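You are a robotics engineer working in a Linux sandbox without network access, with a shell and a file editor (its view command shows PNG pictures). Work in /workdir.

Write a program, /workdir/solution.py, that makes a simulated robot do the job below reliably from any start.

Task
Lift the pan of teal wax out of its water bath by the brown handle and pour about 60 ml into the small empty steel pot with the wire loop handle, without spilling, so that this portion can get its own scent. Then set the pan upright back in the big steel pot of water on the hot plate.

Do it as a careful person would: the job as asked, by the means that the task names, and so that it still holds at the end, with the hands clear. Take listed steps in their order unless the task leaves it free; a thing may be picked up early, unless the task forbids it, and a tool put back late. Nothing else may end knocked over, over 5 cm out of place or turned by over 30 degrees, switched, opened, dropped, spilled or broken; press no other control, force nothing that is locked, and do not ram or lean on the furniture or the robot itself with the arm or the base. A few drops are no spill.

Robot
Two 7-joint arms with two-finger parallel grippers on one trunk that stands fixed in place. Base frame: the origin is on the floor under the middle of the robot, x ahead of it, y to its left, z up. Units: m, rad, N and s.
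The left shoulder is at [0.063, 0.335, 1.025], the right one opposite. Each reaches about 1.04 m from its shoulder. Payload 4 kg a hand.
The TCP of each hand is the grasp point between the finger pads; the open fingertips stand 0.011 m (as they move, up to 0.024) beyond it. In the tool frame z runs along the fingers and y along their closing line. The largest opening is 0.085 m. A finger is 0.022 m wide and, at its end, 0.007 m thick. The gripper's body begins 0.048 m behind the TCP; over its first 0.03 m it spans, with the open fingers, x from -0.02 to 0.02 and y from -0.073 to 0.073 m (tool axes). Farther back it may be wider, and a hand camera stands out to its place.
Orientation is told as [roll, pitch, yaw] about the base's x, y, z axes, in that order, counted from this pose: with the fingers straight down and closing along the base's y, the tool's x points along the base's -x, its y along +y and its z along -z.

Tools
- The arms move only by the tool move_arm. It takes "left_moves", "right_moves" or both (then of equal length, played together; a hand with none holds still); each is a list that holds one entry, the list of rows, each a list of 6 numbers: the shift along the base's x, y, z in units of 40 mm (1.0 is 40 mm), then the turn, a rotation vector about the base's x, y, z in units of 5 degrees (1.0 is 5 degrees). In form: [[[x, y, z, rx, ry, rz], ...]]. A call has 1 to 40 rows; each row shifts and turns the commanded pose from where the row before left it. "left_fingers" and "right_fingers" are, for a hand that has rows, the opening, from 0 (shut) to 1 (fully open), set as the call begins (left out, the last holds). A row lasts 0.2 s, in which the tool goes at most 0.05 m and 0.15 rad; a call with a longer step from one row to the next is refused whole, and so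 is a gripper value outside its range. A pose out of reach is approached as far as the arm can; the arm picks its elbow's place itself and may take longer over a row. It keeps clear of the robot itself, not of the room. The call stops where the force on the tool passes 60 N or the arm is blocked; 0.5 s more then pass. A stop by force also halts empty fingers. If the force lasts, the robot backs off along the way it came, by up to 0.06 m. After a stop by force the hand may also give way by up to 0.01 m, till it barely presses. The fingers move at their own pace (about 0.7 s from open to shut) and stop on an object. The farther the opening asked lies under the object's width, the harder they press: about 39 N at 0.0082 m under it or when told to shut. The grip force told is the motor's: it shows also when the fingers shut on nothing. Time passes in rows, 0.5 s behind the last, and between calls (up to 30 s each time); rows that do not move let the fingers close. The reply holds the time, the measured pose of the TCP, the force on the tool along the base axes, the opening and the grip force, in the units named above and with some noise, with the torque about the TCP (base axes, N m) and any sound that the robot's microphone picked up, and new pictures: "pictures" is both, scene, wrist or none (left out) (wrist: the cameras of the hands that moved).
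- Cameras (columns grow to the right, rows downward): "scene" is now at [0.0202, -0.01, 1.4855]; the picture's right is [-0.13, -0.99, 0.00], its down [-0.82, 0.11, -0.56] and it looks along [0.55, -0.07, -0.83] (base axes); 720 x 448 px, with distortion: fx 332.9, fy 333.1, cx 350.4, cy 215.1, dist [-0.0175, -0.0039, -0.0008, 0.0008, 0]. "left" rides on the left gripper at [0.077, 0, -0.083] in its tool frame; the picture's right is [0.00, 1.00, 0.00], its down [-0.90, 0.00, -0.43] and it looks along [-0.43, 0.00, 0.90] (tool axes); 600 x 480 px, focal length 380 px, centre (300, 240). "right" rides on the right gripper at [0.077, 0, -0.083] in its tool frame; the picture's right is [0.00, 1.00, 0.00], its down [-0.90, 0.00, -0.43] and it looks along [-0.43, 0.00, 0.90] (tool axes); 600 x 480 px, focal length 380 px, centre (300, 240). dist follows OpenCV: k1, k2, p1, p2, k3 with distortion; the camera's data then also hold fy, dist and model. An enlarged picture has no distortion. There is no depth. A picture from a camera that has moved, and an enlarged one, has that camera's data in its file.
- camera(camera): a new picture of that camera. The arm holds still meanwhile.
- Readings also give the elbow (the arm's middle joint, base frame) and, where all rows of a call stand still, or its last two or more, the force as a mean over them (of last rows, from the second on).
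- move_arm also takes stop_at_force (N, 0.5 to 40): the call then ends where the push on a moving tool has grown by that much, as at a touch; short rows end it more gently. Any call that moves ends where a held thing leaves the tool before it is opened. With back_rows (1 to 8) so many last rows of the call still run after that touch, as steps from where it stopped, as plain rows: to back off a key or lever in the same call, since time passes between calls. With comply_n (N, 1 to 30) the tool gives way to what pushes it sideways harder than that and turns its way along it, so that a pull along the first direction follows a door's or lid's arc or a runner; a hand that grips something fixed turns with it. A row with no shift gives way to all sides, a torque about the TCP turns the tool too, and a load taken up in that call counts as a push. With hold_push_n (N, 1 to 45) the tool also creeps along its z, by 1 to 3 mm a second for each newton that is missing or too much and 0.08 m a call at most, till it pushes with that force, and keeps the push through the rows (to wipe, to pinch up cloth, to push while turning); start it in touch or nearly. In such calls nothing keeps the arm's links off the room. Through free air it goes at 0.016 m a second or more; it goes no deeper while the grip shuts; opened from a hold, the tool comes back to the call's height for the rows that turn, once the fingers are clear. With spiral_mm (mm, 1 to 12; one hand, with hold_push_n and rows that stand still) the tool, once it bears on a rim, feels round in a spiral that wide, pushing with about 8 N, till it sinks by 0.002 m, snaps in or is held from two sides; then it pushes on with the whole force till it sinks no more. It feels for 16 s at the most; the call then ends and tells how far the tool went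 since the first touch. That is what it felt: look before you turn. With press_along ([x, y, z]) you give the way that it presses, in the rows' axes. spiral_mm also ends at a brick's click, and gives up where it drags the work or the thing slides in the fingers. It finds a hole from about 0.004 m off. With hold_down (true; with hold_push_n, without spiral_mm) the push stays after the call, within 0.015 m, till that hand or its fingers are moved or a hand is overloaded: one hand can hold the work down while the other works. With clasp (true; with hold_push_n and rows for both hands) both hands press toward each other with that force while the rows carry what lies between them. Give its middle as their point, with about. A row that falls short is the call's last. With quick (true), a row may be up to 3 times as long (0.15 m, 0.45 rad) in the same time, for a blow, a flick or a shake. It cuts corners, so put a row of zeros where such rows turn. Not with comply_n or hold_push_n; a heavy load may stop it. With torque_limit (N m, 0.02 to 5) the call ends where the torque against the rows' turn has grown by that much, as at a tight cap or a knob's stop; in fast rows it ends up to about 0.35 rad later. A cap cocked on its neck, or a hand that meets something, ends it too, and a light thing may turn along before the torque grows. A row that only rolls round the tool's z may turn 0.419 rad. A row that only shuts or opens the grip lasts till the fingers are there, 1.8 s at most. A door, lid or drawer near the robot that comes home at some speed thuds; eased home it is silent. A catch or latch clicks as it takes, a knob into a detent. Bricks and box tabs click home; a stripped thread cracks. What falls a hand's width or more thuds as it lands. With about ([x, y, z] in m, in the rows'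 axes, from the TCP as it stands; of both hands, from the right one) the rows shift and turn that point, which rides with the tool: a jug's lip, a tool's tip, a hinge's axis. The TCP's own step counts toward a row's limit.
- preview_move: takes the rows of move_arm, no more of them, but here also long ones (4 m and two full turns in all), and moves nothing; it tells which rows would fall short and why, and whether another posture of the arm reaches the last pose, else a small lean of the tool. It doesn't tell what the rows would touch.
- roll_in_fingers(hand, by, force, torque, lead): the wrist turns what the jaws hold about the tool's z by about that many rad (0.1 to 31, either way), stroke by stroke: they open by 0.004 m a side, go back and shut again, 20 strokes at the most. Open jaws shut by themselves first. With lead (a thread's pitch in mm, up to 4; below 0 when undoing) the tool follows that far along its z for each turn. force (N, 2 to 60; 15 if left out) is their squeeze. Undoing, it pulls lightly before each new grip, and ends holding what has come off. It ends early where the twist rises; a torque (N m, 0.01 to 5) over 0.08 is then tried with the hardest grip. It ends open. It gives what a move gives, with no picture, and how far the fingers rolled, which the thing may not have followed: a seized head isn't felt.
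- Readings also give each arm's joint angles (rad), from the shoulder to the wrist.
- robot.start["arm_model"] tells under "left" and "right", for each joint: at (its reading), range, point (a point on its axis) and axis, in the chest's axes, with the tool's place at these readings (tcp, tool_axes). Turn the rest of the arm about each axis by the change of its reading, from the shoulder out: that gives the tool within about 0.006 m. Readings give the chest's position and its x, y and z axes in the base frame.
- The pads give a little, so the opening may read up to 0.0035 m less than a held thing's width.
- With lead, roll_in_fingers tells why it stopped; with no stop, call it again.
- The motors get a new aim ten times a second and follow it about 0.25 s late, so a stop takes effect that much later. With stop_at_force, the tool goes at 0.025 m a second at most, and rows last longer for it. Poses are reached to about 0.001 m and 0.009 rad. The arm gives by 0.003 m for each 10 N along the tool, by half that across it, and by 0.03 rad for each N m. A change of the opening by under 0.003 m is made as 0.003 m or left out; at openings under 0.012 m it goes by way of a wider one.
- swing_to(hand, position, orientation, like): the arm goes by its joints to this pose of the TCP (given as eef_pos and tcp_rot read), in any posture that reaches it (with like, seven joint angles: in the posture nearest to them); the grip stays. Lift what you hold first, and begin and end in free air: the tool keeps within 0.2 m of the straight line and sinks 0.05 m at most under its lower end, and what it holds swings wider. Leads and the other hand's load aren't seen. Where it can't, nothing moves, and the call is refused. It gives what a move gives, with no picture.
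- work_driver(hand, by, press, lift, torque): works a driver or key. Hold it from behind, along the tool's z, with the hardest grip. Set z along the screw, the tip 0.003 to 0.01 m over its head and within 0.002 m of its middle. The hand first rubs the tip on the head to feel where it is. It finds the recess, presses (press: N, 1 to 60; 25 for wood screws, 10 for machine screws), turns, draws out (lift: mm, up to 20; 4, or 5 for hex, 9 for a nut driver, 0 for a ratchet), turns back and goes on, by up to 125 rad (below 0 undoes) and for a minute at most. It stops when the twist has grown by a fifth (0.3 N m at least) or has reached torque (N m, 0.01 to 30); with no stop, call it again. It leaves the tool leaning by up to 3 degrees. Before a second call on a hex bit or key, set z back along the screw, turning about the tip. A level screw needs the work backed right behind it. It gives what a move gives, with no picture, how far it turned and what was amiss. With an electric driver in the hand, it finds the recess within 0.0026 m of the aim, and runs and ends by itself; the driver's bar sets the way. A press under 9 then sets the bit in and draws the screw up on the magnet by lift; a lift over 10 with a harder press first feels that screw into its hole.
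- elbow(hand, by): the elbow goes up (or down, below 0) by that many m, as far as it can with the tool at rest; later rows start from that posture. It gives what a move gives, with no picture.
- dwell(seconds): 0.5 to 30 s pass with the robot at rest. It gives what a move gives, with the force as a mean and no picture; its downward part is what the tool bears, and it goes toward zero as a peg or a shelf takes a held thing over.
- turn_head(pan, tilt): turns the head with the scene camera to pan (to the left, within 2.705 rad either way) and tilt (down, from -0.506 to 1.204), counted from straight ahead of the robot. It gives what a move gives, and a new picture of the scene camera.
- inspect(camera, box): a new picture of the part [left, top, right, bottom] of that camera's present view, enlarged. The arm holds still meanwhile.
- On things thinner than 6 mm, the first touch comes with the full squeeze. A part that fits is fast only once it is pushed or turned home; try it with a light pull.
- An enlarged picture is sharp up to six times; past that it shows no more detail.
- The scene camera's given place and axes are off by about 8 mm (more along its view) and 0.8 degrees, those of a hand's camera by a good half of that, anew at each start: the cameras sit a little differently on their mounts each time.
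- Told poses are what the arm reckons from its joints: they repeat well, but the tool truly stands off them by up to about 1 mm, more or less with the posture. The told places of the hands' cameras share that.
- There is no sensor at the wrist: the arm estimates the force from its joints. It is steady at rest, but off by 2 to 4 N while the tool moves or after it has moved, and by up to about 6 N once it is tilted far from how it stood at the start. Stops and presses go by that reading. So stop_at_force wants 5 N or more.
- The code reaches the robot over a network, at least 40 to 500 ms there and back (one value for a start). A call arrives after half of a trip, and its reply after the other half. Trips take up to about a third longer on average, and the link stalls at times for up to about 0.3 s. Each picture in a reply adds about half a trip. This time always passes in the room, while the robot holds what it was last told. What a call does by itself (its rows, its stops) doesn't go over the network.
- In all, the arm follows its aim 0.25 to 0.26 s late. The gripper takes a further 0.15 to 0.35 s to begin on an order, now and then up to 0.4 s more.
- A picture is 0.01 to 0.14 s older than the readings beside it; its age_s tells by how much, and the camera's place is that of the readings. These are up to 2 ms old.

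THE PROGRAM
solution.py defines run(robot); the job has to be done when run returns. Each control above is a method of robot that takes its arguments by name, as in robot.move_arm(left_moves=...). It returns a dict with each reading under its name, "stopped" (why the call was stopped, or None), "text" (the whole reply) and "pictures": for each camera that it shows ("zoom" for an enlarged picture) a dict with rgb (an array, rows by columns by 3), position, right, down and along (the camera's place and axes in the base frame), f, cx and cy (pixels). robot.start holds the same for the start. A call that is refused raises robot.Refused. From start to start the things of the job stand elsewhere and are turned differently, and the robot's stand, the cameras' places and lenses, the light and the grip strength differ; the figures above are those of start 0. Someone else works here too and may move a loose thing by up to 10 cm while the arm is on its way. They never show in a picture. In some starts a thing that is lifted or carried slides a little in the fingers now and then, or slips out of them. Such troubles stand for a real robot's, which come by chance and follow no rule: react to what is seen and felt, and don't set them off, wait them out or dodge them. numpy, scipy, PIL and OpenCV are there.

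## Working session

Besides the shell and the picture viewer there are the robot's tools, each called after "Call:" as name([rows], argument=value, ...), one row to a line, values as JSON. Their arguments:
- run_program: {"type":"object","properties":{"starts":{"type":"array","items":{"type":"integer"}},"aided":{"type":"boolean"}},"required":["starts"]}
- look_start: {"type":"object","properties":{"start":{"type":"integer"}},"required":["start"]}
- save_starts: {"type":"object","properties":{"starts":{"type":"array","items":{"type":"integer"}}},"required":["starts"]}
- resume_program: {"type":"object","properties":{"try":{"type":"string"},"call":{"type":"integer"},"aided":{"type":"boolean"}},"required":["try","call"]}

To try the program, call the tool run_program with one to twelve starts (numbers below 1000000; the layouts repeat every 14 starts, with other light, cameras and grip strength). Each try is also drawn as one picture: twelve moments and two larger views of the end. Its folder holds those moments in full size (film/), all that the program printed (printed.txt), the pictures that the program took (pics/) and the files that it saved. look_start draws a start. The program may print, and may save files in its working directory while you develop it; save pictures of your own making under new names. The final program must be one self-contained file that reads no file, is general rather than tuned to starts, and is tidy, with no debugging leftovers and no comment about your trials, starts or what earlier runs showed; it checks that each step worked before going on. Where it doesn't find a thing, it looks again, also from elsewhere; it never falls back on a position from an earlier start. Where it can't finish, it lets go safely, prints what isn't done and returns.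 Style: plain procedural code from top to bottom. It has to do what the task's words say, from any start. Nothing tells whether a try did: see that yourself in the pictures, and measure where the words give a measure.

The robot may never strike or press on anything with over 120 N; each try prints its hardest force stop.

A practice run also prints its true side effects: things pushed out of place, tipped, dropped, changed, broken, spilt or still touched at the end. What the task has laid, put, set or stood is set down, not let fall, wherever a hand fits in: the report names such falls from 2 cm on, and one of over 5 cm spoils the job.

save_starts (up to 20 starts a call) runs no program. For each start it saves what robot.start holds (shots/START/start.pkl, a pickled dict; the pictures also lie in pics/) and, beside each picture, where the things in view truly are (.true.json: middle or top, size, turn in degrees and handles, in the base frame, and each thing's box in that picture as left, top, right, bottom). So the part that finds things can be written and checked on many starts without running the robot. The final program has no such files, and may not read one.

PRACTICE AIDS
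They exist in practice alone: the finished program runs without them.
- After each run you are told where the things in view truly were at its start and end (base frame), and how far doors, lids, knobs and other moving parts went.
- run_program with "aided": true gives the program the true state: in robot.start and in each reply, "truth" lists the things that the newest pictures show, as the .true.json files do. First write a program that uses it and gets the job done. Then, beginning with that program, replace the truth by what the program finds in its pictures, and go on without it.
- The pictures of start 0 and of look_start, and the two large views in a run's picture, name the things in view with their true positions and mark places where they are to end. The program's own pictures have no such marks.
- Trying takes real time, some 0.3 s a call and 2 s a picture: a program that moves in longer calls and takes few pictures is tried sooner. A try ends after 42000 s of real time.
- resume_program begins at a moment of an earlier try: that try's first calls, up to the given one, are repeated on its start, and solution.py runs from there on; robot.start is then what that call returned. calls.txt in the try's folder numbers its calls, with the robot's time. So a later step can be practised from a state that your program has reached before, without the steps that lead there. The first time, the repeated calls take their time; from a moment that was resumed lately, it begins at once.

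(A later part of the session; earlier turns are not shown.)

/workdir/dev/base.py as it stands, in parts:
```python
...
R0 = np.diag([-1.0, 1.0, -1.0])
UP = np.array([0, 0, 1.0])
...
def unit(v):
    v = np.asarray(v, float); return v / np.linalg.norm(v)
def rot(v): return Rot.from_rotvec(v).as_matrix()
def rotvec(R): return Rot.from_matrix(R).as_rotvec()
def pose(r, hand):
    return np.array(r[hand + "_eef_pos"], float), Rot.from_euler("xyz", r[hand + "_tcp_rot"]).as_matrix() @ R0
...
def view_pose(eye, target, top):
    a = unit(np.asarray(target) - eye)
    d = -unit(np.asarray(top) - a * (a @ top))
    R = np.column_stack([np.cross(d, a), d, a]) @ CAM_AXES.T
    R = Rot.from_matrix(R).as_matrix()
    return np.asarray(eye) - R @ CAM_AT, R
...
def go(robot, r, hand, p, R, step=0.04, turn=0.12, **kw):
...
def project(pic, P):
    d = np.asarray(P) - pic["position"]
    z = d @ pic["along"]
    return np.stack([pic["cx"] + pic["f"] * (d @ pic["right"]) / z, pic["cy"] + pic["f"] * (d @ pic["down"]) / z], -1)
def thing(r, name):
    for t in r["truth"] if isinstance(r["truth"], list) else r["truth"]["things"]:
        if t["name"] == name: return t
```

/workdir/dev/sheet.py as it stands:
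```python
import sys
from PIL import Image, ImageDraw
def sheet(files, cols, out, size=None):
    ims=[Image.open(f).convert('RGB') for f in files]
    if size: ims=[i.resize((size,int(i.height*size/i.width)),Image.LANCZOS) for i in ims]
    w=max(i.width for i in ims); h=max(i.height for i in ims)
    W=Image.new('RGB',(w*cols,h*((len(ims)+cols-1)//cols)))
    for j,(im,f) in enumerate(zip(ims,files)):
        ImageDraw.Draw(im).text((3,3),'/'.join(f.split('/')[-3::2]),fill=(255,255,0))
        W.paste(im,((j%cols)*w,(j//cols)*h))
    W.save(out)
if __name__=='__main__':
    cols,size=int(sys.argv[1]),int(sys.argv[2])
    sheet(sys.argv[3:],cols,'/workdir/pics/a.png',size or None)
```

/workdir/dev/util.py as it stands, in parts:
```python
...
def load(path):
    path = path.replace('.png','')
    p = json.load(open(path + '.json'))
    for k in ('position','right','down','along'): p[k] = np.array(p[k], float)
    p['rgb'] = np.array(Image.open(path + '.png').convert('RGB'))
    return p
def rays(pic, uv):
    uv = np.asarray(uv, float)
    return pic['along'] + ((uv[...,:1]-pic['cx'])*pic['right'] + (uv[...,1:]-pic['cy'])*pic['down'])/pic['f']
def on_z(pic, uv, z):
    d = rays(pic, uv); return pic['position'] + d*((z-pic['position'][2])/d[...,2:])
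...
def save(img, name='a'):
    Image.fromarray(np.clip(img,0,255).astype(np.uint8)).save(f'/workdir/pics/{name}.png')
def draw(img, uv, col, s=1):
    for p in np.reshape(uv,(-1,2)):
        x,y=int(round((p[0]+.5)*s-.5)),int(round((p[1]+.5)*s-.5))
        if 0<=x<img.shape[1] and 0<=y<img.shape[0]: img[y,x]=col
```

```bash
cd /workdir/dev; cat > kin.py <<'EOF'
from util import *
S=pickle.load(open('/workdir/shots/0/start.pkl','rb'))
CH=np.array([0,0,1.0248])
def fk(q,hand='left',M=S['arm_model']):
    m=M[hand]; R=np.eye(3); t=np.zeros(3); P=[];A=[]
    for i in range(7):
        a=R@unit(m['axis'][i]); p=R@m['point'][i]+t; P.append(p+CH);A.append(a)
        Q=rot(a*(q[i]-m['at'][i])); R=Q@R; t=Q@(t-p)+p
    tcp=R@m['tcp']+t+CH; Rt=R@np.array(m['tool_axes']).T
    P=np.array(P);A=np.array(A)
    J=np.vstack([np.cross(A,tcp-P).T,A.T])
    return tcp,Rot.from_matrix(Rt).as_matrix(),J,P
def ik(q,p,R,hand='left',it=30):
    q=np.array(q,float); lo,hi=np.array(S['arm_model'][hand]['range']).T
    for _ in range(it):
        t,Rt,J,P=fk(q,hand); e=np.r_[p-t,rotvec(R@Rt.T)]
        if np.linalg.norm(e)<1e-4: break
        dq=J.T@np.linalg.solve(J@J.T+1e-4*np.eye(6),e); dq*=min(1,.2/abs(dq).max())
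        q=np.clip(q+dq,lo,hi)
    return q,np.linalg.norm(e),P
def track(q,poses,hand='left'):
    out=[]
    for p,R in poses:
        t,Rt,_,_=fk(q,hand); dr=rotvec(R@Rt.T); n=int(max(np.linalg.norm(p-t)/.02,np.linalg.norm(dr)/.06))+1
        m6=9;mz=9
        for k in range(1,n+1):
            q,e,P=ik(q,t+(p-t)*k/n,rot(dr*k/n)@Rt,hand); m6=min(m6,abs(q[5])); mz=min(mz,P[3][2])
        out.append((q,e,P,m6,mz))
    return out
if __name__=='__main__':
    q=S['left_joint angles']; c=np.array([.382,-.061,1.035]); a=np.radians(76);u=np.array([np.cos(a),np.sin(a),0]);n=np.cross(UP,u)
    s=np.array([.804,.2645,.937])
    ps=[view_pose(*x) for x in [(c + 0.05*u + [0, 0, 0.26], c + 0.05*u, -u), (c + 0.2 * u + [0, 0, 0.22], c+0.03*u, -u), (c + 0.08*u + 0.17 * n + [0, 0, 0.2], c+0.06*u, -u)]]
    ps+=[view_pose(e,s,UP) for e in [s + [-0.25, 0, 0.25], s + [-0.1, 0, 0.27], s + [-0.15, -0.15, 0.15]]]
    for o in track(q,ps): print(o[0],o[1],o[2][3])
EOF
python3 kin.py; grep -E "^(left|right) err" ../runs/003_start0/printed.txt | cut -d q -f2 | cut -dF -f1
```

```text
[ 0.5818  0.2455  0.1914  1.2215 -0.486   1.6013  1.3832] 5.204644958505725e-07 [0.1495 0.2778 1.4327]
[ 0.1034  0.3491  0.2507  1.663  -1.0628  1.7115  2.1445] 2.8546736718803635e-06 [0.2052 0.3206 1.4197]
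[ 0.2606 -0.4166 -0.1476  2.1547 -0.7104  0.7534  1.9591] 3.0662471940308327e-06 [-0.1039  0.3794  1.4093]
[-1.9901 -0.3723 -1.919   2.292  -2.8459  0.5667  2.5736] 2.7760048980059038e-06 [0.1119 0.1795 1.4147]
[-2.982  -0.3376 -3.0543  1.5988 -3.0532 -0.4106  2.9858] 6.967969355774411e-05 [0.1953 0.29   1.4217]
[-1.8871 -1.38   -1.7607  1.3427 -3.0122 -0.723   1.5546] 6.017890511895398e-06 [ 0.1767 -0.0678  1.0986]
 [-1.189, 0.41, -1.623, 1.073, 0.464, 2.044, 2.925] 
 [0.557, 0.251, 0.161, 1.211, -0.48, 1.606, 1.375] 
 [0.098, 0.34, 0.246, 1.674, -1.063, 1.702, 2.152] 
 [0.253, -0.414, -0.148, 2.15, -0.714, 0.763, 1.963] 
 [-1.929, -0.435, -1.801, 2.292, -2.717, 0.59, 2.41] 
 [-2.217, -0.899, -1.436, 1.573, -1.464, 1.093, 0.845] 
 [-1.88, -1.478, -1.236, 1.614, -1.196, 0.693, -0.264] 
```

```bash
cd /workdir/dev; cat > plan1.py <<'EOF'
from kin import *
def layout(i):
    T={}
    for f in glob.glob(f'/workdir/shots/{i}/pics/*.true.json'):
        for t in json.load(open(f))['things']: T[t['name']]=t
    w,m=T['wax pan'],T['melting pot']
    a=np.radians(w['yaw']);u=np.array([np.cos(a),np.sin(a),0]); c=np.array(w['centre'])-.0535*u;c[2]=1.033
    a=np.radians(m['yaw']);v=np.array([np.cos(a),np.sin(a),0]); s=np.array(m['centre'])-.045*v;s[2]=.937
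    return c,u,s,v,pickle.load(open(f'/workdir/shots/{i}/start.pkl','rb'))
def Rz(a): return rot([0,0,a])
def grip(al):
    # pan frame: x toward the handle, z up
    z=np.array([-np.cos(al),0,-np.sin(al)]);x=np.array([-np.sin(al),0,np.cos(al)])
    return np.array([.10,0,.003]),np.column_stack([x,np.cross(z,x),z])
def pour(s,head,phi,th,al,h=.04):
    Rp=Rz(head+np.pi); l0=np.array([-np.cos(phi),np.sin(phi),0]); l=Rp@l0
    Rp=rot(np.cross(UP,l)*th)@Rp
    c=s-.015*l+h*UP-Rp@l0*.055
    g,Rg=grip(al); return c+Rp@g,Rp@Rg
if __name__=='__main__':
  L=[layout(i) for i in range(14)]
  for al in (30,40):
   for phi in (90,75,-90):
    for off in (-20,-35,-50,-65):
        worst=[];
        for c,u,s,v,st in L:
            a=np.radians(al); g,Rg=grip(a); Rp=Rz(np.arctan2(u[1],u[0]))
            bear=np.arctan2(s[1]-.335,s[0]-.063); head=bear+np.radians(off)
            ps=[(c+Rp@g+[0,0,.1],Rp@Rg),(c+Rp@g,Rp@Rg),(c+Rp@g+[0,0,.12],Rp@Rg)]
            ps+=[pour(s,head,np.radians(phi),np.radians(t),a,h) for t,h in ((15,.16),(25,.1),(40,.05),(55,.04),(70,.035))]
            o=track(st['left_joint angles'],ps)
            worst.append([max(x[1] for x in o),min(x[3] for x in o),min(x[4] for x in o),min(x[0][1] for x in o),min(x[0][3] for x in o),min(x[2][5][2] for x in o),max(abs(x[0][6]) for x in o)])
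        w=np.array(worst); print(al,phi,off,'fails',(w[:,0]>.001).sum(),'j6',w[:,1].min().round(2),'elbz',w[:,2].min().round(2),'j2',w[:,3].min().round(2),'j4',w[:,4].min().round(2),'wristz',w[:,5].min().round(2),'j7',w[:,6].max().round(2))
EOF
time python3 plan1.py
```

```text
30 90 -20 fails 0 j6 0.0 elbz 1.16 j2 0.18 j4 1.02 wristz 1.08 j7 3.05
30 90 -35 fails 3 j6 0.01 elbz 1.1 j2 0.18 j4 0.5 wristz 1.08 j7 3.05
30 90 -50 fails 10 j6 0.0 elbz 1.01 j2 0.18 j4 0.03 wristz 1.04 j7 3.05
30 90 -65 fails 13 j6 0.37 elbz 0.79 j2 0.18 j4 0.03 wristz 0.6 j7 3.05
30 75 -20 fails 0 j6 0.0 elbz 1.29 j2 0.18 j4 1.0 wristz 1.17 j7 3.05
30 75 -35 fails 3 j6 0.01 elbz 1.25 j2 0.18 j4 0.47 wristz 1.17 j7 3.05
30 75 -50 fails 8 j6 0.01 elbz 0.94 j2 0.18 j4 0.03 wristz 0.88 j7 3.05
30 75 -65 fails 13 j6 0.16 elbz 0.77 j2 0.18 j4 0.03 wristz 0.63 j7 3.05
30 -90 -20 fails 0 j6 0.37 elbz 1.2 j2 0.18 j4 0.95 wristz 1.08 j7 2.49
30 -90 -35 fails 1 j6 0.77 elbz 1.01 j2 0.18 j4 0.03 wristz 0.99 j7 2.49
30 -90 -50 fails 9 j6 0.88 elbz 0.77 j2 0.18 j4 0.03 wristz 0.59 j7 3.05
30 -90 -65 fails 14 j6 0.96 elbz 0.78 j2 0.18 j4 0.03 wristz 0.74 j7 3.05
40 90 -20 fails 0 j6 0.01 elbz 1.19 j2 0.12 j4 0.8 wristz 1.09 j7 3.05
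40 90 -35 fails 1 j6 0.01 elbz 1.17 j2 0.12 j4 0.03 wristz 1.09 j7 3.05
40 90 -50 fails 10 j6 0.01 elbz 0.94 j2 0.12 j4 0.03 wristz 0.87 j7 3.05
40 90 -65 fails 13 j6 0.04 elbz 0.83 j2 0.12 j4 0.03 wristz 0.79 j7 3.05
40 75 -20 fails 0 j6 0.0 elbz 1.25 j2 0.12 j4 0.76 wristz 1.17 j7 2.29
40 75 -35 fails 1 j6 0.0 elbz 1.18 j2 0.12 j4 0.03 wristz 1.17 j7 3.05
40 75 -50 fails 7 j6 0.0 elbz 0.94 j2 0.12 j4 0.03 wristz 0.88 j7 3.05
40 75 -65 fails 13 j6 0.02 elbz 0.85 j2 0.12 j4 0.03 wristz 0.74 j7 3.05
40 -90 -20 fails 0 j6 0.59 elbz 1.16 j2 0.12 j4 0.56 wristz 1.09 j7 2.29
40 -90 -35 fails 5 j6 0.93 elbz 0.93 j2 0.12 j4 0.03 wristz 0.89 j7 2.29
40 -90 -50 fails 13 j6 0.93 elbz 0.78 j2 0.12 j4 0.03 wristz 0.67 j7 3.05
40 -90 -65 fails 14 j6 0.66 elbz 0.78 j2 0.12 j4 0.03 wristz 0.79 j7 3.05
real	1m3.480s
user	1m3.469s
sys	0m0.134s
```

```bash
cd /workdir/dev; cat > e2.py <<'EOF'

def run(robot):
    r = robot.start
    r = go(robot, r, "right", np.array([0.36, -0.45, 1.25]), R0)
    r = go(robot, r, "left", np.array([0.33, 0.62, 1.25]), R0)
    T = {}
    for pan in (0.6, 0.0):
        r = robot.turn_head(pan=pan, tilt=0.7)
        for y in (100, 170, 240):
            for x in range(160, 520, 90):
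                z = robot.inspect(camera="scene", box=[x, y, x + 110, y + 80])
                for t in z["truth"]:
                    T[(t["name"], tuple(t.get("centre", [])))] = t
    pickle.dump(T, open("things.pkl", "wb"))
EOF
cat base.py e2.py > ../solution.py
```

```text
(no output)
```

Call:
run_program(starts=[0], aided=true)

```text
start 0: the program ran to its end; ended at 27 s after 28 calls; force stops 0; side effects: none; picture: runs/004_start0/film.png
truly, at the start (base frame, m): wax pan middle [0.395, -0.009, 0.998], turned 76.0 degrees; melting pot middle [0.843, 0.287, 0.909], turned 30.0 degrees; water bath top [0.381, -0.078, 0.953], turned -90.0 degrees; steel pot middle [0.381, -0.078, 0.987], turned -90.0 degrees; hot plate middle [0.381, -0.078, 0.915], turned -90.0 degrees; heat dial middle [0.291, -0.089, 0.912], turned to 0.0 degrees (shut 0.0, open 210.0); glue stick middle [0.519, -0.115, 0.927], turned -23.0 degrees; glue stick middle [0.519, -0.101, 0.924], turned -3.0 degrees; glue stick middle [0.519, -0.086, 0.924], turned -57.0 degrees; glue stick middle [0.519, -0.129, 0.923], turned -42.0 degrees; plastic stirrer middle [0.541, -0.021, 0.949], turned 13.0 degrees; glue stick middle [0.533, -0.091, 0.927], turned -56.0 degrees; glue stick middle [0.533, -0.12, 0.925], turned -9.0 degrees; glue stick middle [0.533, -0.106, 0.925], turned -51.0 degrees; glue stick middle [0.533, -0.134, 0.925], turned -17.0 degrees; glue stick middle [0.547, -0.115, 0.928], turned -83.0 degrees
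truly, at the end (base frame, m): wax pan middle [0.395, -0.009, 0.998], turned 76.0 degrees; melting pot middle [0.843, 0.287, 0.909], turned 30.0 degrees; water bath top [0.381, -0.078, 0.953], turned -90.0 degrees; oil bottle cap middle [0.42, 0.646, 1.036], turned -90.0 degrees; carrier oil bottle middle [0.42, 0.646, 0.961], turned -90.0 degrees; flower glass middle [0.369, 0.403, 0.913], turned -54.0 degrees; flower glass middle [0.426, 0.404, 0.913], turned -45.0 degrees; flower glass middle [0.37, 0.345, 0.913], turned -77.0 degrees; used tissue middle [0.412, 0.562, 0.884], its own corners [[0.394, 0.599, 0.889], [0.396, 0.525, 0.882], [0.431, 0.529, 0.88], [0.432, 0.596, 0.883]], 100% lying open; flower glass middle [0.427, 0.345, 0.913], turned -79.0 degrees; flower glass middle [0.483, 0.405, 0.913], turned -68.0 degrees; wick tape pack middle [0.416, 0.578, 0.884], turned -95.0 degrees; used tissue middle [0.311, 0.355, 0.881], its own corners [[0.293, 0.391, 0.884], [0.295, 0.317, 0.882], [0.328, 0.318, 0.883], [0.327, 0.392, 0.881]], 100% lying open; front glass carton middle [0.422, 0.332, 0.912], turned -89.0 degrees; flower glass middle [0.371, 0.287, 0.913], turned -73.0 degrees; flower glass middle [0.484, 0.346, 0.913], turned -87.0 degrees
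truly, parts that move: heat dial turns from 0 (shut) to 210 (open) degrees: 0 at the start, 0 to 0 on the way, 0 at the end
right err [ 0.0002  0.0008 -0.0003] [0.    0.002 0.   ] q [-1.335, 0.421, -1.696, 1.098, 0.473, 2.051, 3.0] F [0.3, -0.1, -1.5] [-0.13, -0.06, 0.04] w 0.0851 t 5.8
left err [-1.000e-04 -1.298e-01 -9.100e-03] [-0.003 -0.007 -0.002] q [1.482, -0.48, 1.192, 1.218, 0.503, 2.049, 3.063] F [-0.8, 0.4, -2.1] [-0.16, -0.06, -0.04] w 0.0851 t 9.0
```

```bash
cd /workdir/dev; python3 -c "
import pickle
T=pickle.load(open('../runs/004_start0/things.pkl','rb'))
for k,t in sorted(T.items(), key=lambda x:x[0]):
    if 'foot_top_z' in t and (t['foot_top_z'][1]>0.965 or t['centre'][0]>0.7) and t['name']!='glue stick': print(t['name'],t['centre'],t['size'],t['yaw'],t['foot_top_z'][1])
"; python3 sheet.py 1 1200 ../runs/004_start0/pics/023_scene.png 2>/dev/null || ls ../runs/004_start0/pics/*scene.png
```

```text
carrier oil bottle [0.42, 0.646, 0.961] [0.062, 0.062, 0.163] -90.0 1.043
melting pot [0.843, 0.287, 0.909] [0.18, 0.09, 0.057] 30.0 0.937
oil bottle cap [0.42, 0.646, 1.036] [0.032, 0.032, 0.02] -90.0 1.046
wax pan [0.395, -0.009, 0.998] [0.217, 0.11, 0.088] 76.0 1.042
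../runs/004_start0/pics/000_scene.png
../runs/004_start0/pics/004_scene.png
../runs/004_start0/pics/018_scene.png
```

```bash
cd /workdir/dev; python3 sheet.py 2 0 ../runs/004_start0/pics/004_scene.png ../runs/004_start0/pics/018_scene.png ../runs/003_start0/pics/012_left.png ../runs/003_start0/pics/014_left.png
```

```text
(no output)
```

View /workdir/pics/a.png

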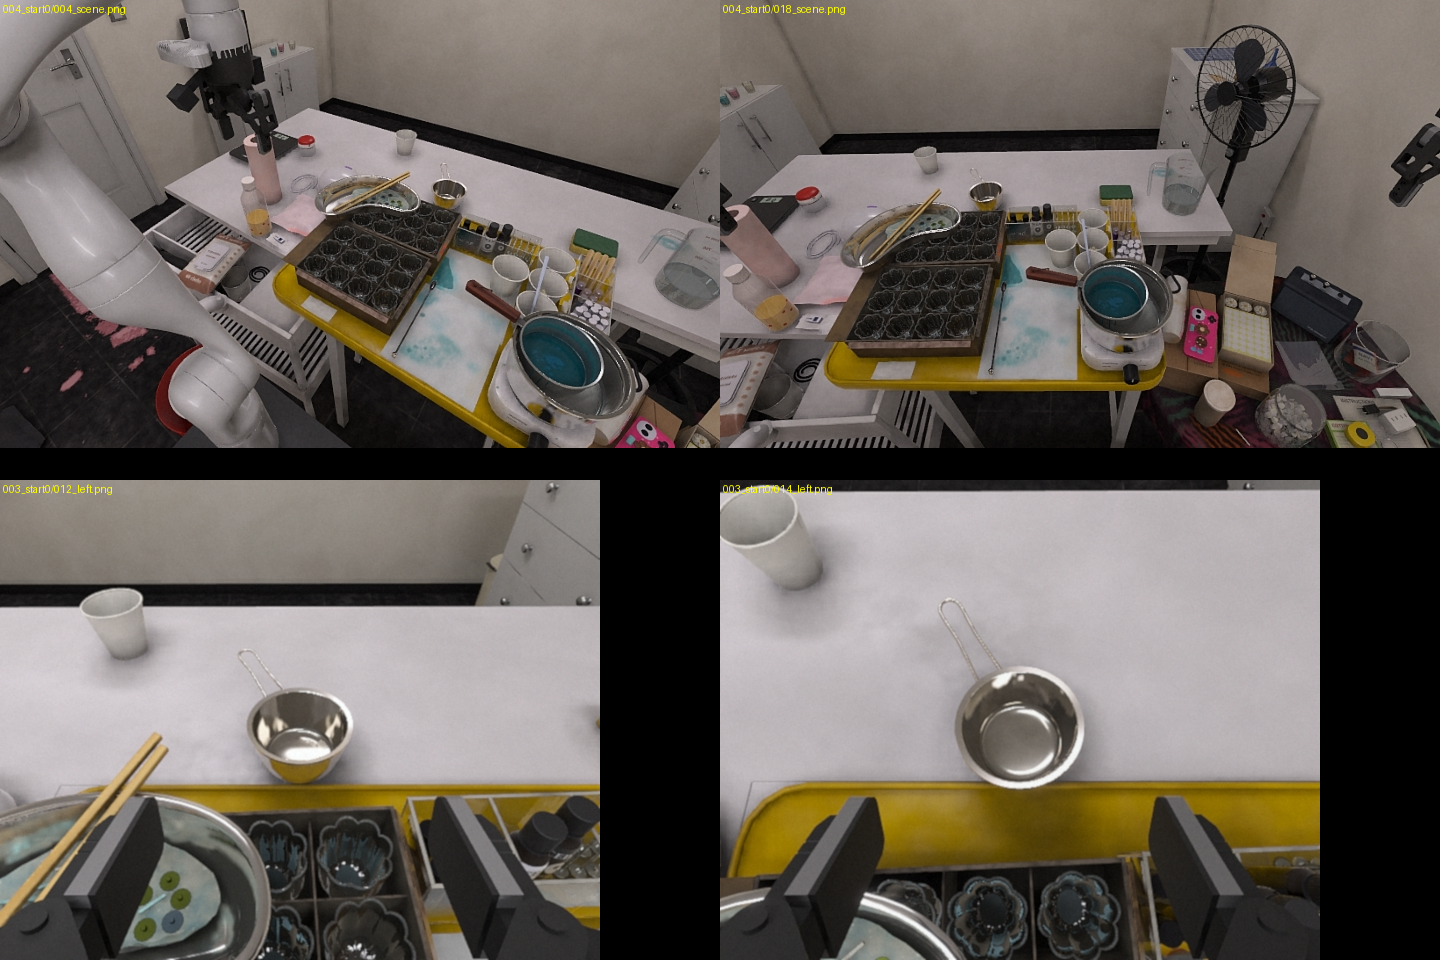

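```bash
cd /workdir/dev; cat > g2.py <<'EOF'
from util import *
A=load('/workdir/runs/004_start0/pics/004_scene');B=load('/workdir/runs/004_start0/pics/018_scene');C=load('/workdir/runs/003_start0/pics/012_left')
def tri(obs):
    M=np.zeros((3,3));b=np.zeros(3)
    for p,uv in obs:
        d=unit(rays(p,uv));Q=np.eye(3)-np.outer(d,d);M+=Q;b+=Q@p['position']
    return np.linalg.solve(M,b)
print('chop tip',tri([(A,(408,174)),(B,(219,190)),(C,(160,260))]))
print('dish rim z', [on_z(B,(240,213),z) for z in (.97,.99)],[on_z(C,(270,410),z) for z in (.97,.99)])
print('jug foot',on_z(B,(460,208),.88),'jug handle',[on_z(B,(431,166),z) for z in (.95,1.0,1.03)],'top',[on_z(B,(466,157),z) for z in (1.0,1.03,1.06)])
print('sponge',on_z(B,(396,192),.91),'sticks',[on_z(B,(400,200),z) for z in (.95,1.)],'cup',on_z(B,(208,169),.88),'edge',on_z(B,(300,150),.88),on_z(B,(505,232),.88),'roll',on_z(B,(55,280),.88),[on_z(B,(15,213),z) for z in (1.05,1.1)])
print('tray back',on_z(C,(300,306),.89))
EOF
python3 g2.py
cat > plan2.py <<'EOF'
from plan1 import *
L=[layout(i) for i in range(14)]
L=[L[i] for i in (0,1,4,5,7,8,9,12,13)]
for al in (35,45):
   for phi in (-90,-70,-50):
    for off in (10,-5,-20):
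        worst=[];
        for c,u,s,v,st in L:
            a=np.radians(al); g,Rg=grip(a); Rp=Rz(np.arctan2(u[1],u[0]))
            bear=np.arctan2(s[1]-.335,s[0]-.063); head=bear+np.radians(off)
            ps=[(c+Rp@g+[0,0,.1],Rp@Rg),(c+Rp@g,Rp@Rg),(c+Rp@g+[0,0,.12],Rp@Rg)]
            ps+=[pour(s,head,np.radians(phi),np.radians(t),a,h) for t,h in ((20,.16),(25,.1),(40,.05),(55,.04),(70,.035))]
            o=track(st['left_joint angles'],ps)
            worst.append([max(x[1] for x in o),min(x[3] for x in o),min(x[4] for x in o),min(x[0][1] for x in o),min(x[0][3] for x in o),min(x[2][5][2] for x in o),max(abs(x[0][6]) for x in o)])
        w=np.array(worst); print(al,phi,off,'fails',(w[:,0]>.001).sum(),'j6',w[:,1].min().round(2),'elbz',w[:,2].min().round(2),'j2',w[:,3].min().round(2),'j4',w[:,4].min().round(2),'wristz',w[:,5].min().round(2),'j7',w[:,6].max().round(2))
EOF
python3 plan2.py
```

```text
chop tip [0.683  0.3269 1.0462]
dish rim z [array([0.6845, 0.2812, 0.97  ]), array([0.6605, 0.2708, 0.99  ])] [array([0.6369, 0.2817, 0.97  ]), array([0.6293, 0.2802, 0.99  ])]
jug foot [ 0.8175 -0.328   0.88  ] jug handle [array([ 0.9419, -0.2526,  0.95  ]), array([ 0.861, -0.23 ,  1.   ]), array([ 0.8125, -0.2165,  1.03  ])] top [array([ 0.912 , -0.3441,  1.    ]), array([ 0.8604, -0.3238,  1.03  ]), array([ 0.8088, -0.3035,  1.06  ])]
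sponge [ 0.8575 -0.1369  0.91  ] sticks [array([ 0.7655, -0.1349,  0.95  ]), array([ 0.7003, -0.1229,  1.    ])] cup [1.0338 0.5022 0.88  ] edge [1.1692 0.1951 0.88  ] [ 0.712  -0.4261  0.88  ] roll [0.5423 0.705  0.88  ] [array([0.5874, 0.7248, 1.05  ]), array([0.5275, 0.6459, 1.1   ])]
tray back [0.7625 0.2648 0.89  ]
35 -90 10 fails 0 j6 0.01 elbz 1.13 j2 0.18 j4 1.13 wristz 1.09 j7 2.26
35 -90 -5 fails 0 j6 0.19 elbz 1.19 j2 0.18 j4 1.16 wristz 1.09 j7 2.26
35 -90 -20 fails 0 j6 0.61 elbz 1.18 j2 0.18 j4 0.78 wristz 1.09 j7 2.26
35 -70 10 fails 0 j6 0.1 elbz 1.29 j2 0.16 j4 1.0 wristz 1.2 j7 2.26
35 -70 -5 fails 0 j6 0.39 elbz 1.21 j2 0.17 j4 0.49 wristz 1.2 j7 2.26
35 -70 -20 fails 3 j6 0.76 elbz 0.98 j2 0.18 j4 0.03 wristz 0.95 j7 2.26
35 -50 10 fails 3 j6 0.46 elbz 1.04 j2 0.16 j4 0.03 wristz 1.05 j7 2.26
35 -50 -5 fails 6 j6 0.6 elbz 0.78 j2 0.16 j4 0.03 wristz 0.91 j7 3.05
35 -50 -20 fails 8 j6 0.89 elbz 0.78 j2 0.18 j4 0.03 wristz 0.59 j7 3.05
45 -90 10 fails 0 j6 0.0 elbz 1.15 j2 0.14 j4 0.87 wristz 1.1 j7 2.09
45 -90 -5 fails 0 j6 0.41 elbz 1.2 j2 0.14 j4 0.87 wristz 1.1 j7 2.09
45 -90 -20 fails 0 j6 0.77 elbz 1.09 j2 0.14 j4 0.16 wristz 1.1 j7 2.09
45 -70 10 fails 0 j6 0.45 elbz 1.24 j2 0.14 j4 0.68 wristz 1.2 j7 2.09
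45 -70 -5 fails 2 j6 0.66 elbz 1.02 j2 0.14 j4 0.03 wristz 1.0 j7 2.09
45 -70 -20 fails 6 j6 0.95 elbz 0.87 j2 0.14 j4 0.03 wristz 0.96 j7 2.09
45 -50 10 fails 5 j6 0.65 elbz 0.78 j2 0.14 j4 0.03 wristz 0.68 j7 2.18
45 -50 -5 fails 8 j6 0.67 elbz 0.78 j2 0.14 j4 0.03 wristz 0.77 j7 2.09
45 -50 -20 fails 9 j6 0.48 elbz 0.78 j2 0.14 j4 0.03 wristz 0.86 j7 3.05
```

```bash
cd /workdir/dev; cat > plan3.py <<'EOF'
from plan1 import *
L=[layout(i) for i in range(14)]
# direct posture measure with the elbow up
SH=np.array([.0628,.3346,1.0248])
def posture(p,R):
    w=p-R[:,2]*.3095; d=w-SH; D=np.linalg.norm(d)
    if D>.735: return D,0,w
    a,b=.4209,.3146; x=(a*a-b*b+D*D)/(2*D); e=SH+d/D*x+unit(UP-d*d[2]/D/D)*np.sqrt(a*a-x*x)
    return D,np.arccos(unit(w-e)@R[:,2]),w
pots=[(.76,.27),(.80,-.01),(.82,.15),(.92,.06),(.90,.33),(.90,-.035),(1.0,.35),(1.0,-.05),(.76,-.1),(.88,.43)]
for al in (25,35):
  for phi in (45,60):
    print('al',al,'phi',phi)
    for s in pots:
        s=np.array([*s,.937]); line=''
        bear=np.arctan2(s[1]-.335,s[0]-.063)
        for off in (-15,-30,-45):
            o=[posture(*pour(s,bear+np.radians(off),np.radians(phi),np.radians(t),np.radians(al),h)) for t,h in ((20,.1),(30,.07),(40,.05),(55,.04),(65,.035))]
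            line+=f" | {off}: D "+' '.join(f'{x[0]:.2f}' for x in o[::2])+f" j6 {min(x[1] for x in o):.2f}"
        print(s[:2],line)
EOF
python3 plan3.py
```

```text
al 25 phi 45
[0.76 0.27]  | -15: D 0.43 0.47 0.55 j6 0.28 | -30: D 0.49 0.49 0.53 j6 0.47 | -45: D 0.57 0.54 0.52 j6 0.54
[ 0.8  -0.01]  | -15: D 0.52 0.56 0.65 j6 0.35 | -30: D 0.58 0.59 0.62 j6 0.59 | -45: D 0.66 0.63 0.62 j6 0.70
[0.82 0.15]  | -15: D 0.49 0.53 0.62 j6 0.34 | -30: D 0.55 0.56 0.59 j6 0.54 | -45: D 0.63 0.61 0.59 j6 0.64
[0.92 0.06]  | -15: D 0.59 0.64 0.72 j6 0.43 | -30: D 0.65 0.66 0.70 j6 0.74 | -45: D 0.73 0.71 0.70 j6 0.94
[0.9  0.33]  | -15: D 0.54 0.58 0.67 j6 0.37 | -30: D 0.60 0.61 0.64 j6 0.62 | -45: D 0.68 0.65 0.64 j6 0.75
[ 0.9   -0.035]  | -15: D 0.61 0.65 0.74 j6 0.00 | -30: D 0.66 0.68 0.71 j6 0.78 | -45: D 0.74 0.72 0.71 j6 0.00
[1.   0.35]  | -15: D 0.63 0.67 0.76 j6 0.00 | -30: D 0.68 0.70 0.73 j6 0.84 | -45: D 0.76 0.74 0.73 j6 0.00
[ 1.   -0.05]  | -15: D 0.70 0.74 0.83 j6 0.00 | -30: D 0.75 0.76 0.80 j6 0.00 | -45: D 0.83 0.81 0.80 j6 0.00
[ 0.76 -0.1 ]  | -15: D 0.53 0.57 0.65 j6 0.36 | -30: D 0.58 0.59 0.63 j6 0.60 | -45: D 0.67 0.64 0.63 j6 0.72
[0.88 0.43]  | -15: D 0.53 0.57 0.66 j6 0.36 | -30: D 0.58 0.59 0.63 j6 0.60 | -45: D 0.67 0.64 0.63 j6 0.72
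al 25 phi 60
[0.76 0.27]  | -15: D 0.41 0.42 0.45 j6 0.07 | -30: D 0.48 0.45 0.43 j6 0.07 | -45: D 0.56 0.51 0.45 j6 0.20
[ 0.8  -0.01]  | -15: D 0.51 0.52 0.55 j6 0.15 | -30: D 0.57 0.55 0.53 j6 0.21 | -45: D 0.65 0.60 0.55 j6 0.25
[0.82 0.15]  | -15: D 0.48 0.49 0.52 j6 0.13 | -30: D 0.54 0.52 0.50 j6 0.16 | -45: D 0.62 0.57 0.52 j6 0.22
[0.92 0.06]  | -15: D 0.58 0.60 0.63 j6 0.27 | -30: D 0.64 0.62 0.61 j6 0.37 | -45: D 0.73 0.68 0.63 j6 0.39
[0.9  0.33]  | -15: D 0.53 0.54 0.57 j6 0.17 | -30: D 0.59 0.57 0.56 j6 0.24 | -45: D 0.67 0.62 0.57 j6 0.28
[ 0.9   -0.035]  | -15: D 0.60 0.61 0.64 j6 0.30 | -30: D 0.66 0.64 0.63 j6 0.40 | -45: D 0.74 0.69 0.64 j6 0.00
[1.   0.35]  | -15: D 0.62 0.63 0.67 j6 0.34 | -30: D 0.68 0.66 0.65 j6 0.46 | -45: D 0.76 0.71 0.66 j6 0.00
[ 1.   -0.05]  | -15: D 0.69 0.70 0.74 j6 0.00 | -30: D 0.75 0.73 0.72 j6 0.00 | -45: D 0.83 0.78 0.73 j6 0.00
[ 0.76 -0.1 ]  | -15: D 0.51 0.52 0.56 j6 0.16 | -30: D 0.58 0.55 0.54 j6 0.22 | -45: D 0.66 0.61 0.56 j6 0.26
[0.88 0.43]  | -15: D 0.52 0.52 0.56 j6 0.16 | -30: D 0.58 0.55 0.54 j6 0.22 | -45: D 0.66 0.61 0.56 j6 0.26
al 35 phi 45
[0.76 0.27]  | -15: D 0.47 0.51 0.59 j6 0.46 | -30: D 0.52 0.52 0.56 j6 0.61 | -45: D 0.59 0.56 0.54 j6 0.66
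[ 0.8  -0.01]  | -15: D 0.56 0.61 0.69 j6 0.55 | -30: D 0.61 0.62 0.66 j6 0.75 | -45: D 0.68 0.65 0.64 j6 0.84
[0.82 0.15]  | -15: D 0.53 0.58 0.66 j6 0.51 | -30: D 0.58 0.59 0.63 j6 0.70 | -45: D 0.65 0.62 0.61 j6 0.77
[0.92 0.06]  | -15: D 0.64 0.68 0.77 j6 0.00 | -30: D 0.68 0.69 0.73 j6 0.94 | -45: D 0.75 0.73 0.72 j6 0.00
[0.9  0.33]  | -15: D 0.58 0.63 0.71 j6 0.58 | -30: D 0.63 0.64 0.68 j6 0.79 | -45: D 0.70 0.67 0.66 j6 0.90
[ 0.9   -0.035]  | -15: D 0.65 0.70 0.78 j6 0.00 | -30: D 0.70 0.71 0.75 j6 0.00 | -45: D 0.76 0.74 0.73 j6 0.00
[1.   0.35]  | -15: D 0.67 0.72 0.80 j6 0.00 | -30: D 0.72 0.73 0.77 j6 0.00 | -45: D 0.78 0.76 0.75 j6 0.00
[ 1.   -0.05]  | -15: D 0.74 0.79 0.87 j6 0.00 | -30: D 0.78 0.80 0.84 j6 0.00 | -45: D 0.85 0.83 0.82 j6 0.00
[ 0.76 -0.1 ]  | -15: D 0.57 0.62 0.70 j6 0.56 | -30: D 0.62 0.62 0.66 j6 0.76 | -45: D 0.68 0.66 0.65 j6 0.86
[0.88 0.43]  | -15: D 0.57 0.62 0.70 j6 0.56 | -30: D 0.62 0.63 0.66 j6 0.76 | -45: D 0.68 0.66 0.65 j6 0.86
al 35 phi 60
[0.76 0.27]  | -15: D 0.45 0.46 0.50 j6 0.27 | -30: D 0.50 0.47 0.46 j6 0.29 | -45: D 0.57 0.52 0.46 j6 0.14
[ 0.8  -0.01]  | -15: D 0.55 0.56 0.59 j6 0.40 | -30: D 0.60 0.57 0.56 j6 0.43 | -45: D 0.67 0.61 0.56 j6 0.27
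[0.82 0.15]  | -15: D 0.52 0.53 0.56 j6 0.35 | -30: D 0.57 0.54 0.53 j6 0.37 | -45: D 0.64 0.58 0.53 j6 0.22
[0.92 0.06]  | -15: D 0.62 0.64 0.67 j6 0.54 | -30: D 0.67 0.65 0.64 j6 0.59 | -45: D 0.74 0.69 0.64 j6 0.00
[0.9  0.33]  | -15: D 0.57 0.58 0.62 j6 0.43 | -30: D 0.62 0.59 0.58 j6 0.47 | -45: D 0.69 0.63 0.58 j6 0.31
[ 0.9   -0.035]  | -15: D 0.64 0.65 0.69 j6 0.57 | -30: D 0.68 0.66 0.65 j6 0.63 | -45: D 0.75 0.70 0.65 j6 0.00
[1.   0.35]  | -15: D 0.66 0.67 0.71 j6 0.62 | -30: D 0.70 0.68 0.67 j6 0.69 | -45: D 0.77 0.72 0.67 j6 0.00
[ 1.   -0.05]  | -15: D 0.73 0.74 0.78 j6 0.00 | -30: D 0.77 0.75 0.75 j6 0.00 | -45: D 0.84 0.79 0.74 j6 0.00
[ 0.76 -0.1 ]  | -15: D 0.55 0.56 0.60 j6 0.41 | -30: D 0.60 0.58 0.57 j6 0.44 | -45: D 0.67 0.62 0.56 j6 0.28
[0.88 0.43]  | -15: D 0.56 0.57 0.60 j6 0.41 | -30: D 0.60 0.58 0.57 j6 0.44 | -45: D 0.67 0.62 0.57 j6 0.29
```

```bash
cd /workdir/dev; cat > g3.py <<'EOF'
from util import *
D='/workdir/runs/003_start0/pics/'
def cal(p,x):
    A=np.column_stack([p['right'],p['down'],p['along']]); B=A@rot(x[3:6])
    q=dict(p); q['position']=p['position']+A@x[:3]; q['right'],q['down'],q['along']=B.T; return q
X=np.array([0.0021,-0.0037,-0.0037,-0.0045,-0.0033,0.0046])
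c=np.array([.382,-.0617,0]);a=np.radians(76);u=np.array([np.cos(a),np.sin(a),0]);n=np.cross(UP,u)
def tri(obs):
    M=np.zeros((3,3));b=np.zeros(3)
    for p,uv in obs:
        d=unit(rays(p,uv));Q=np.eye(3)-np.outer(d,d);M+=Q;b+=Q@p['position']
    return np.linalg.solve(M,b)
def loc(P): return np.array([(P-c)@u,(P-c)@n,P[2]])
A,B,C=[cal(load(D+x),X) for x in ('005_zoom','008_zoom','011_zoom')]
for uv in [(268,96),(326,96),(259,420),(336,420),(297,447)]: print(uv,loc(on_z(A,uv,1.039)))
print('hole',loc(tri([(A,(300,386)),(B,(291,378)),(C,(281,396))])))
print('front left top',loc(tri([(A,(270,96)),(B,(269,104)),(C,(260,96))])))
im=np.hstack([cv2.resize(p['rgb'][:,200:400],None,fx=2,fy=2,interpolation=cv2.INTER_CUBIC) for p in (A,B,C)])
for k,p in enumerate((A,B,C)):
    for z,col in ((1.042,(255,255,0)),(1.029,(0,255,255))):
        for sgn in (-1,1):
            t=np.linspace(0,1,40)[:,None]
            P=c+u*(.068+t*.088)+n*sgn*(.009+.003*t)+UP*z
            uv=project(p,P); uv[:,0]+=200*k-200; draw(im,uv,col,2)
save(im)
EOF
python3 g3.py
```

```text
(268, 96) [ 0.0687 -0.0083  1.039 ]
(326, 96) [0.0688 0.0075 1.039 ]
(259, 420) [ 0.157  -0.0114  1.039 ]
(336, 420) [0.1571 0.0096 1.039 ]
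(297, 447) [ 0.1644 -0.0011  1.039 ]
hole [ 0.1476 -0.0003  1.0417]
front left top [ 0.0689 -0.0078  1.0409]
```

View /workdir/pics/a.png

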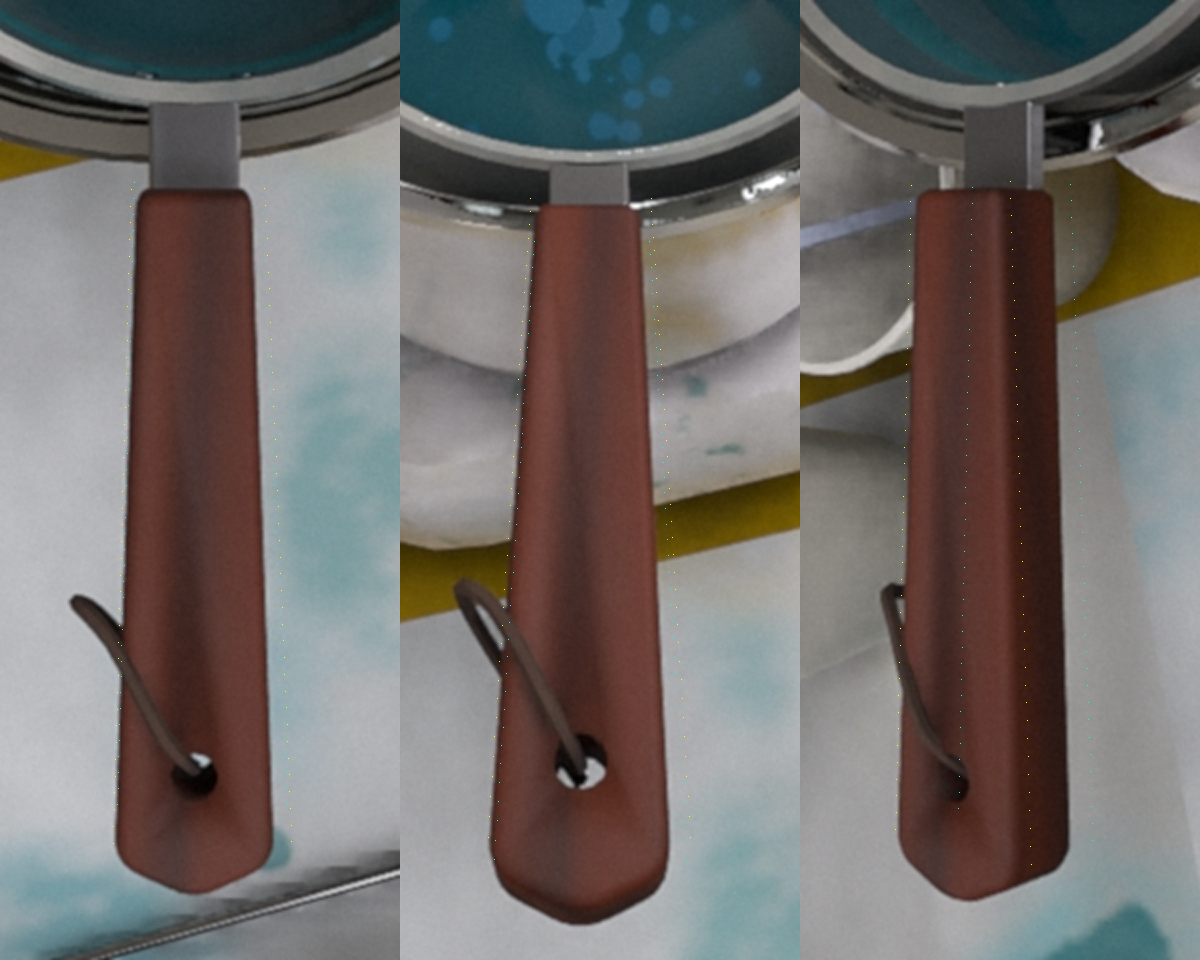

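```bash
cd /workdir/dev; cat >> base.py <<'EOF'
def Rz(a): return rot([0, 0, a])
def smooth(robot, r, hand, path, n, **kw):
    """path(s), s in 0..1 -> pose; n rows, eased"""
    p0, Ra = pose(r, hand)
    q0, Q0 = path(0.0)
    dp, dr = p0 - q0, rotvec(Ra @ Q0.T)
    rows = []
    for k in range(1, n + 1):
        s = 0.5 - 0.5 * np.cos(np.pi * k / n)
        p, R = path(s); p = p + dp * (1 - s); R = rot(dr * (1 - s)) @ R
        rows.append(list(np.r_[(p - p0) / 0.04, rotvec(R @ Ra.T) / np.radians(5)])); p0, Ra = p, R
    r = robot.move_arm(**{hand + "_moves": [rows]}, **kw)
    p1, Rb = pose(r, hand)
    print(hand, r["stopped"], "err", np.round(p1 - p0, 4), np.round(rotvec(Rb @ Ra.T), 4), "q", r[hand + "_joint angles"], "F", r[hand+"_force"], r[hand+"_moment"], "w", r[hand+"_width"], r[hand+"_grip_force"], "t", r["t"])
    return r
def zoom(robot, cam, pic, P, rad):
    c = project(pic, P); z = (np.asarray(P) - pic["position"]) @ pic["along"]
    h = pic["f"] * rad / z; H, W = pic["rgb"].shape[:2]
    box = [int(max(0, c[0] - h * W / H)), int(max(0, c[1] - h)), int(min(W, c[0] + h * W / H)), int(min(H, c[1] + h))]
    return robot.inspect(camera=cam, box=box)
EOF
cat > e3.py <<'EOF'

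AL = np.radians(35)
def grip():
    z = np.array([-np.cos(AL), 0, -np.sin(AL)]); x = np.array([-np.sin(AL), 0, np.cos(AL)])
    return np.array([.10, 0, .003]), np.column_stack([x, np.cross(z, x), z])
def tool(c, Rp):
    g, Rg = grip(); return c + Rp @ g, Rp @ Rg
def pour(s, head, phi, th, h, back=0.015):
    Rp = Rz(head + np.pi); l0 = np.array([-np.cos(phi), np.sin(phi), 0]); l = Rp @ l0
    Rp = rot(np.cross(UP, l) * th) @ Rp
    return s - back * l + h * UP - Rp @ l0 * .055, Rp
def between(a, b):
    dr = rotvec(b[1] @ a[1].T)
    return lambda s: tool(a[0] + s * (b[0] - a[0]), rot(dr * s) @ a[1])
def tell(r):
    for n in ("wax pan", "melting pot"): print("   ", {k: v for k, v in (thing(r, n) or {}).items() if k not in ("size", "box")})
def run(robot):
    r = robot.start
    w = thing(r, "wax pan"); m = thing(r, "melting pot")
    a = np.radians(w["yaw"]); u = np.array([np.cos(a), np.sin(a), 0]); Rp = Rz(a)
    c = np.array(w["centre"]) - 0.0535 * u; c[2] = 1.033
    a = np.radians(m["yaw"]); v = np.array([np.cos(a), np.sin(a), 0])
    s = np.array(m["centre"]) - 0.045 * v; s[2] = 0.937
    r = go(robot, r, "right", np.array([0.45, -0.33, 1.27]), rot([0, -0.3, 0]) @ R0)
    r = go(robot, r, "left", *tool(c + 0.1 * UP, Rp), left_fingers=0.7, pictures="wrist")
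    r = go(robot, r, "left", *tool(c, Rp), step=0.015, pictures="wrist"); tell(r)
    r = robot.move_arm(left_moves=[[[0] * 6] * 4], left_fingers=0.0, pictures="wrist"); tell(r)
    print(r["left_width"], r["left_grip_force"], r["left_force"], r["left_moment"])
    r = smooth(robot, r, "left", between((c, Rp), (c + 0.02 * UP, Rp)), 5, pictures="wrist"); tell(r)
    r = smooth(robot, r, "left", between((c + 0.02 * UP, Rp), (c + 0.13 * UP, Rp)), 10, pictures="both"); tell(r)
    d = robot.dwell(seconds=1); print(d["left_force"], d["left_moment"])
    head = np.arctan2(s[1] - .335, s[0] - .063) - np.radians(30); phi = np.radians(45)
    A = pour(s, head, phi, 0, 0.2)
    r = smooth(robot, r, "left", between((c + 0.13 * UP, Rp), A), 25, pictures="both"); tell(r)
    def height(th): return 0.012 + min(0.08, 0.03 / max(np.tan(th), 0.01)) if th > 0.3 else 0.095
    for t in (20, 30, 35, 40, 43, 46, 49, 52, 55):
        B = pour(s, head, phi, np.radians(t), height(np.radians(t)))
        r = smooth(robot, r, "left", between(A, B), 12 if t < 35 else 6, pictures="wrist"); tell(r)
        A = B
        robot.dwell(seconds=1.0)
        robot.camera(camera="left")
EOF
cat base.py e3.py > ../solution.py
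```

```text
(no output)
```

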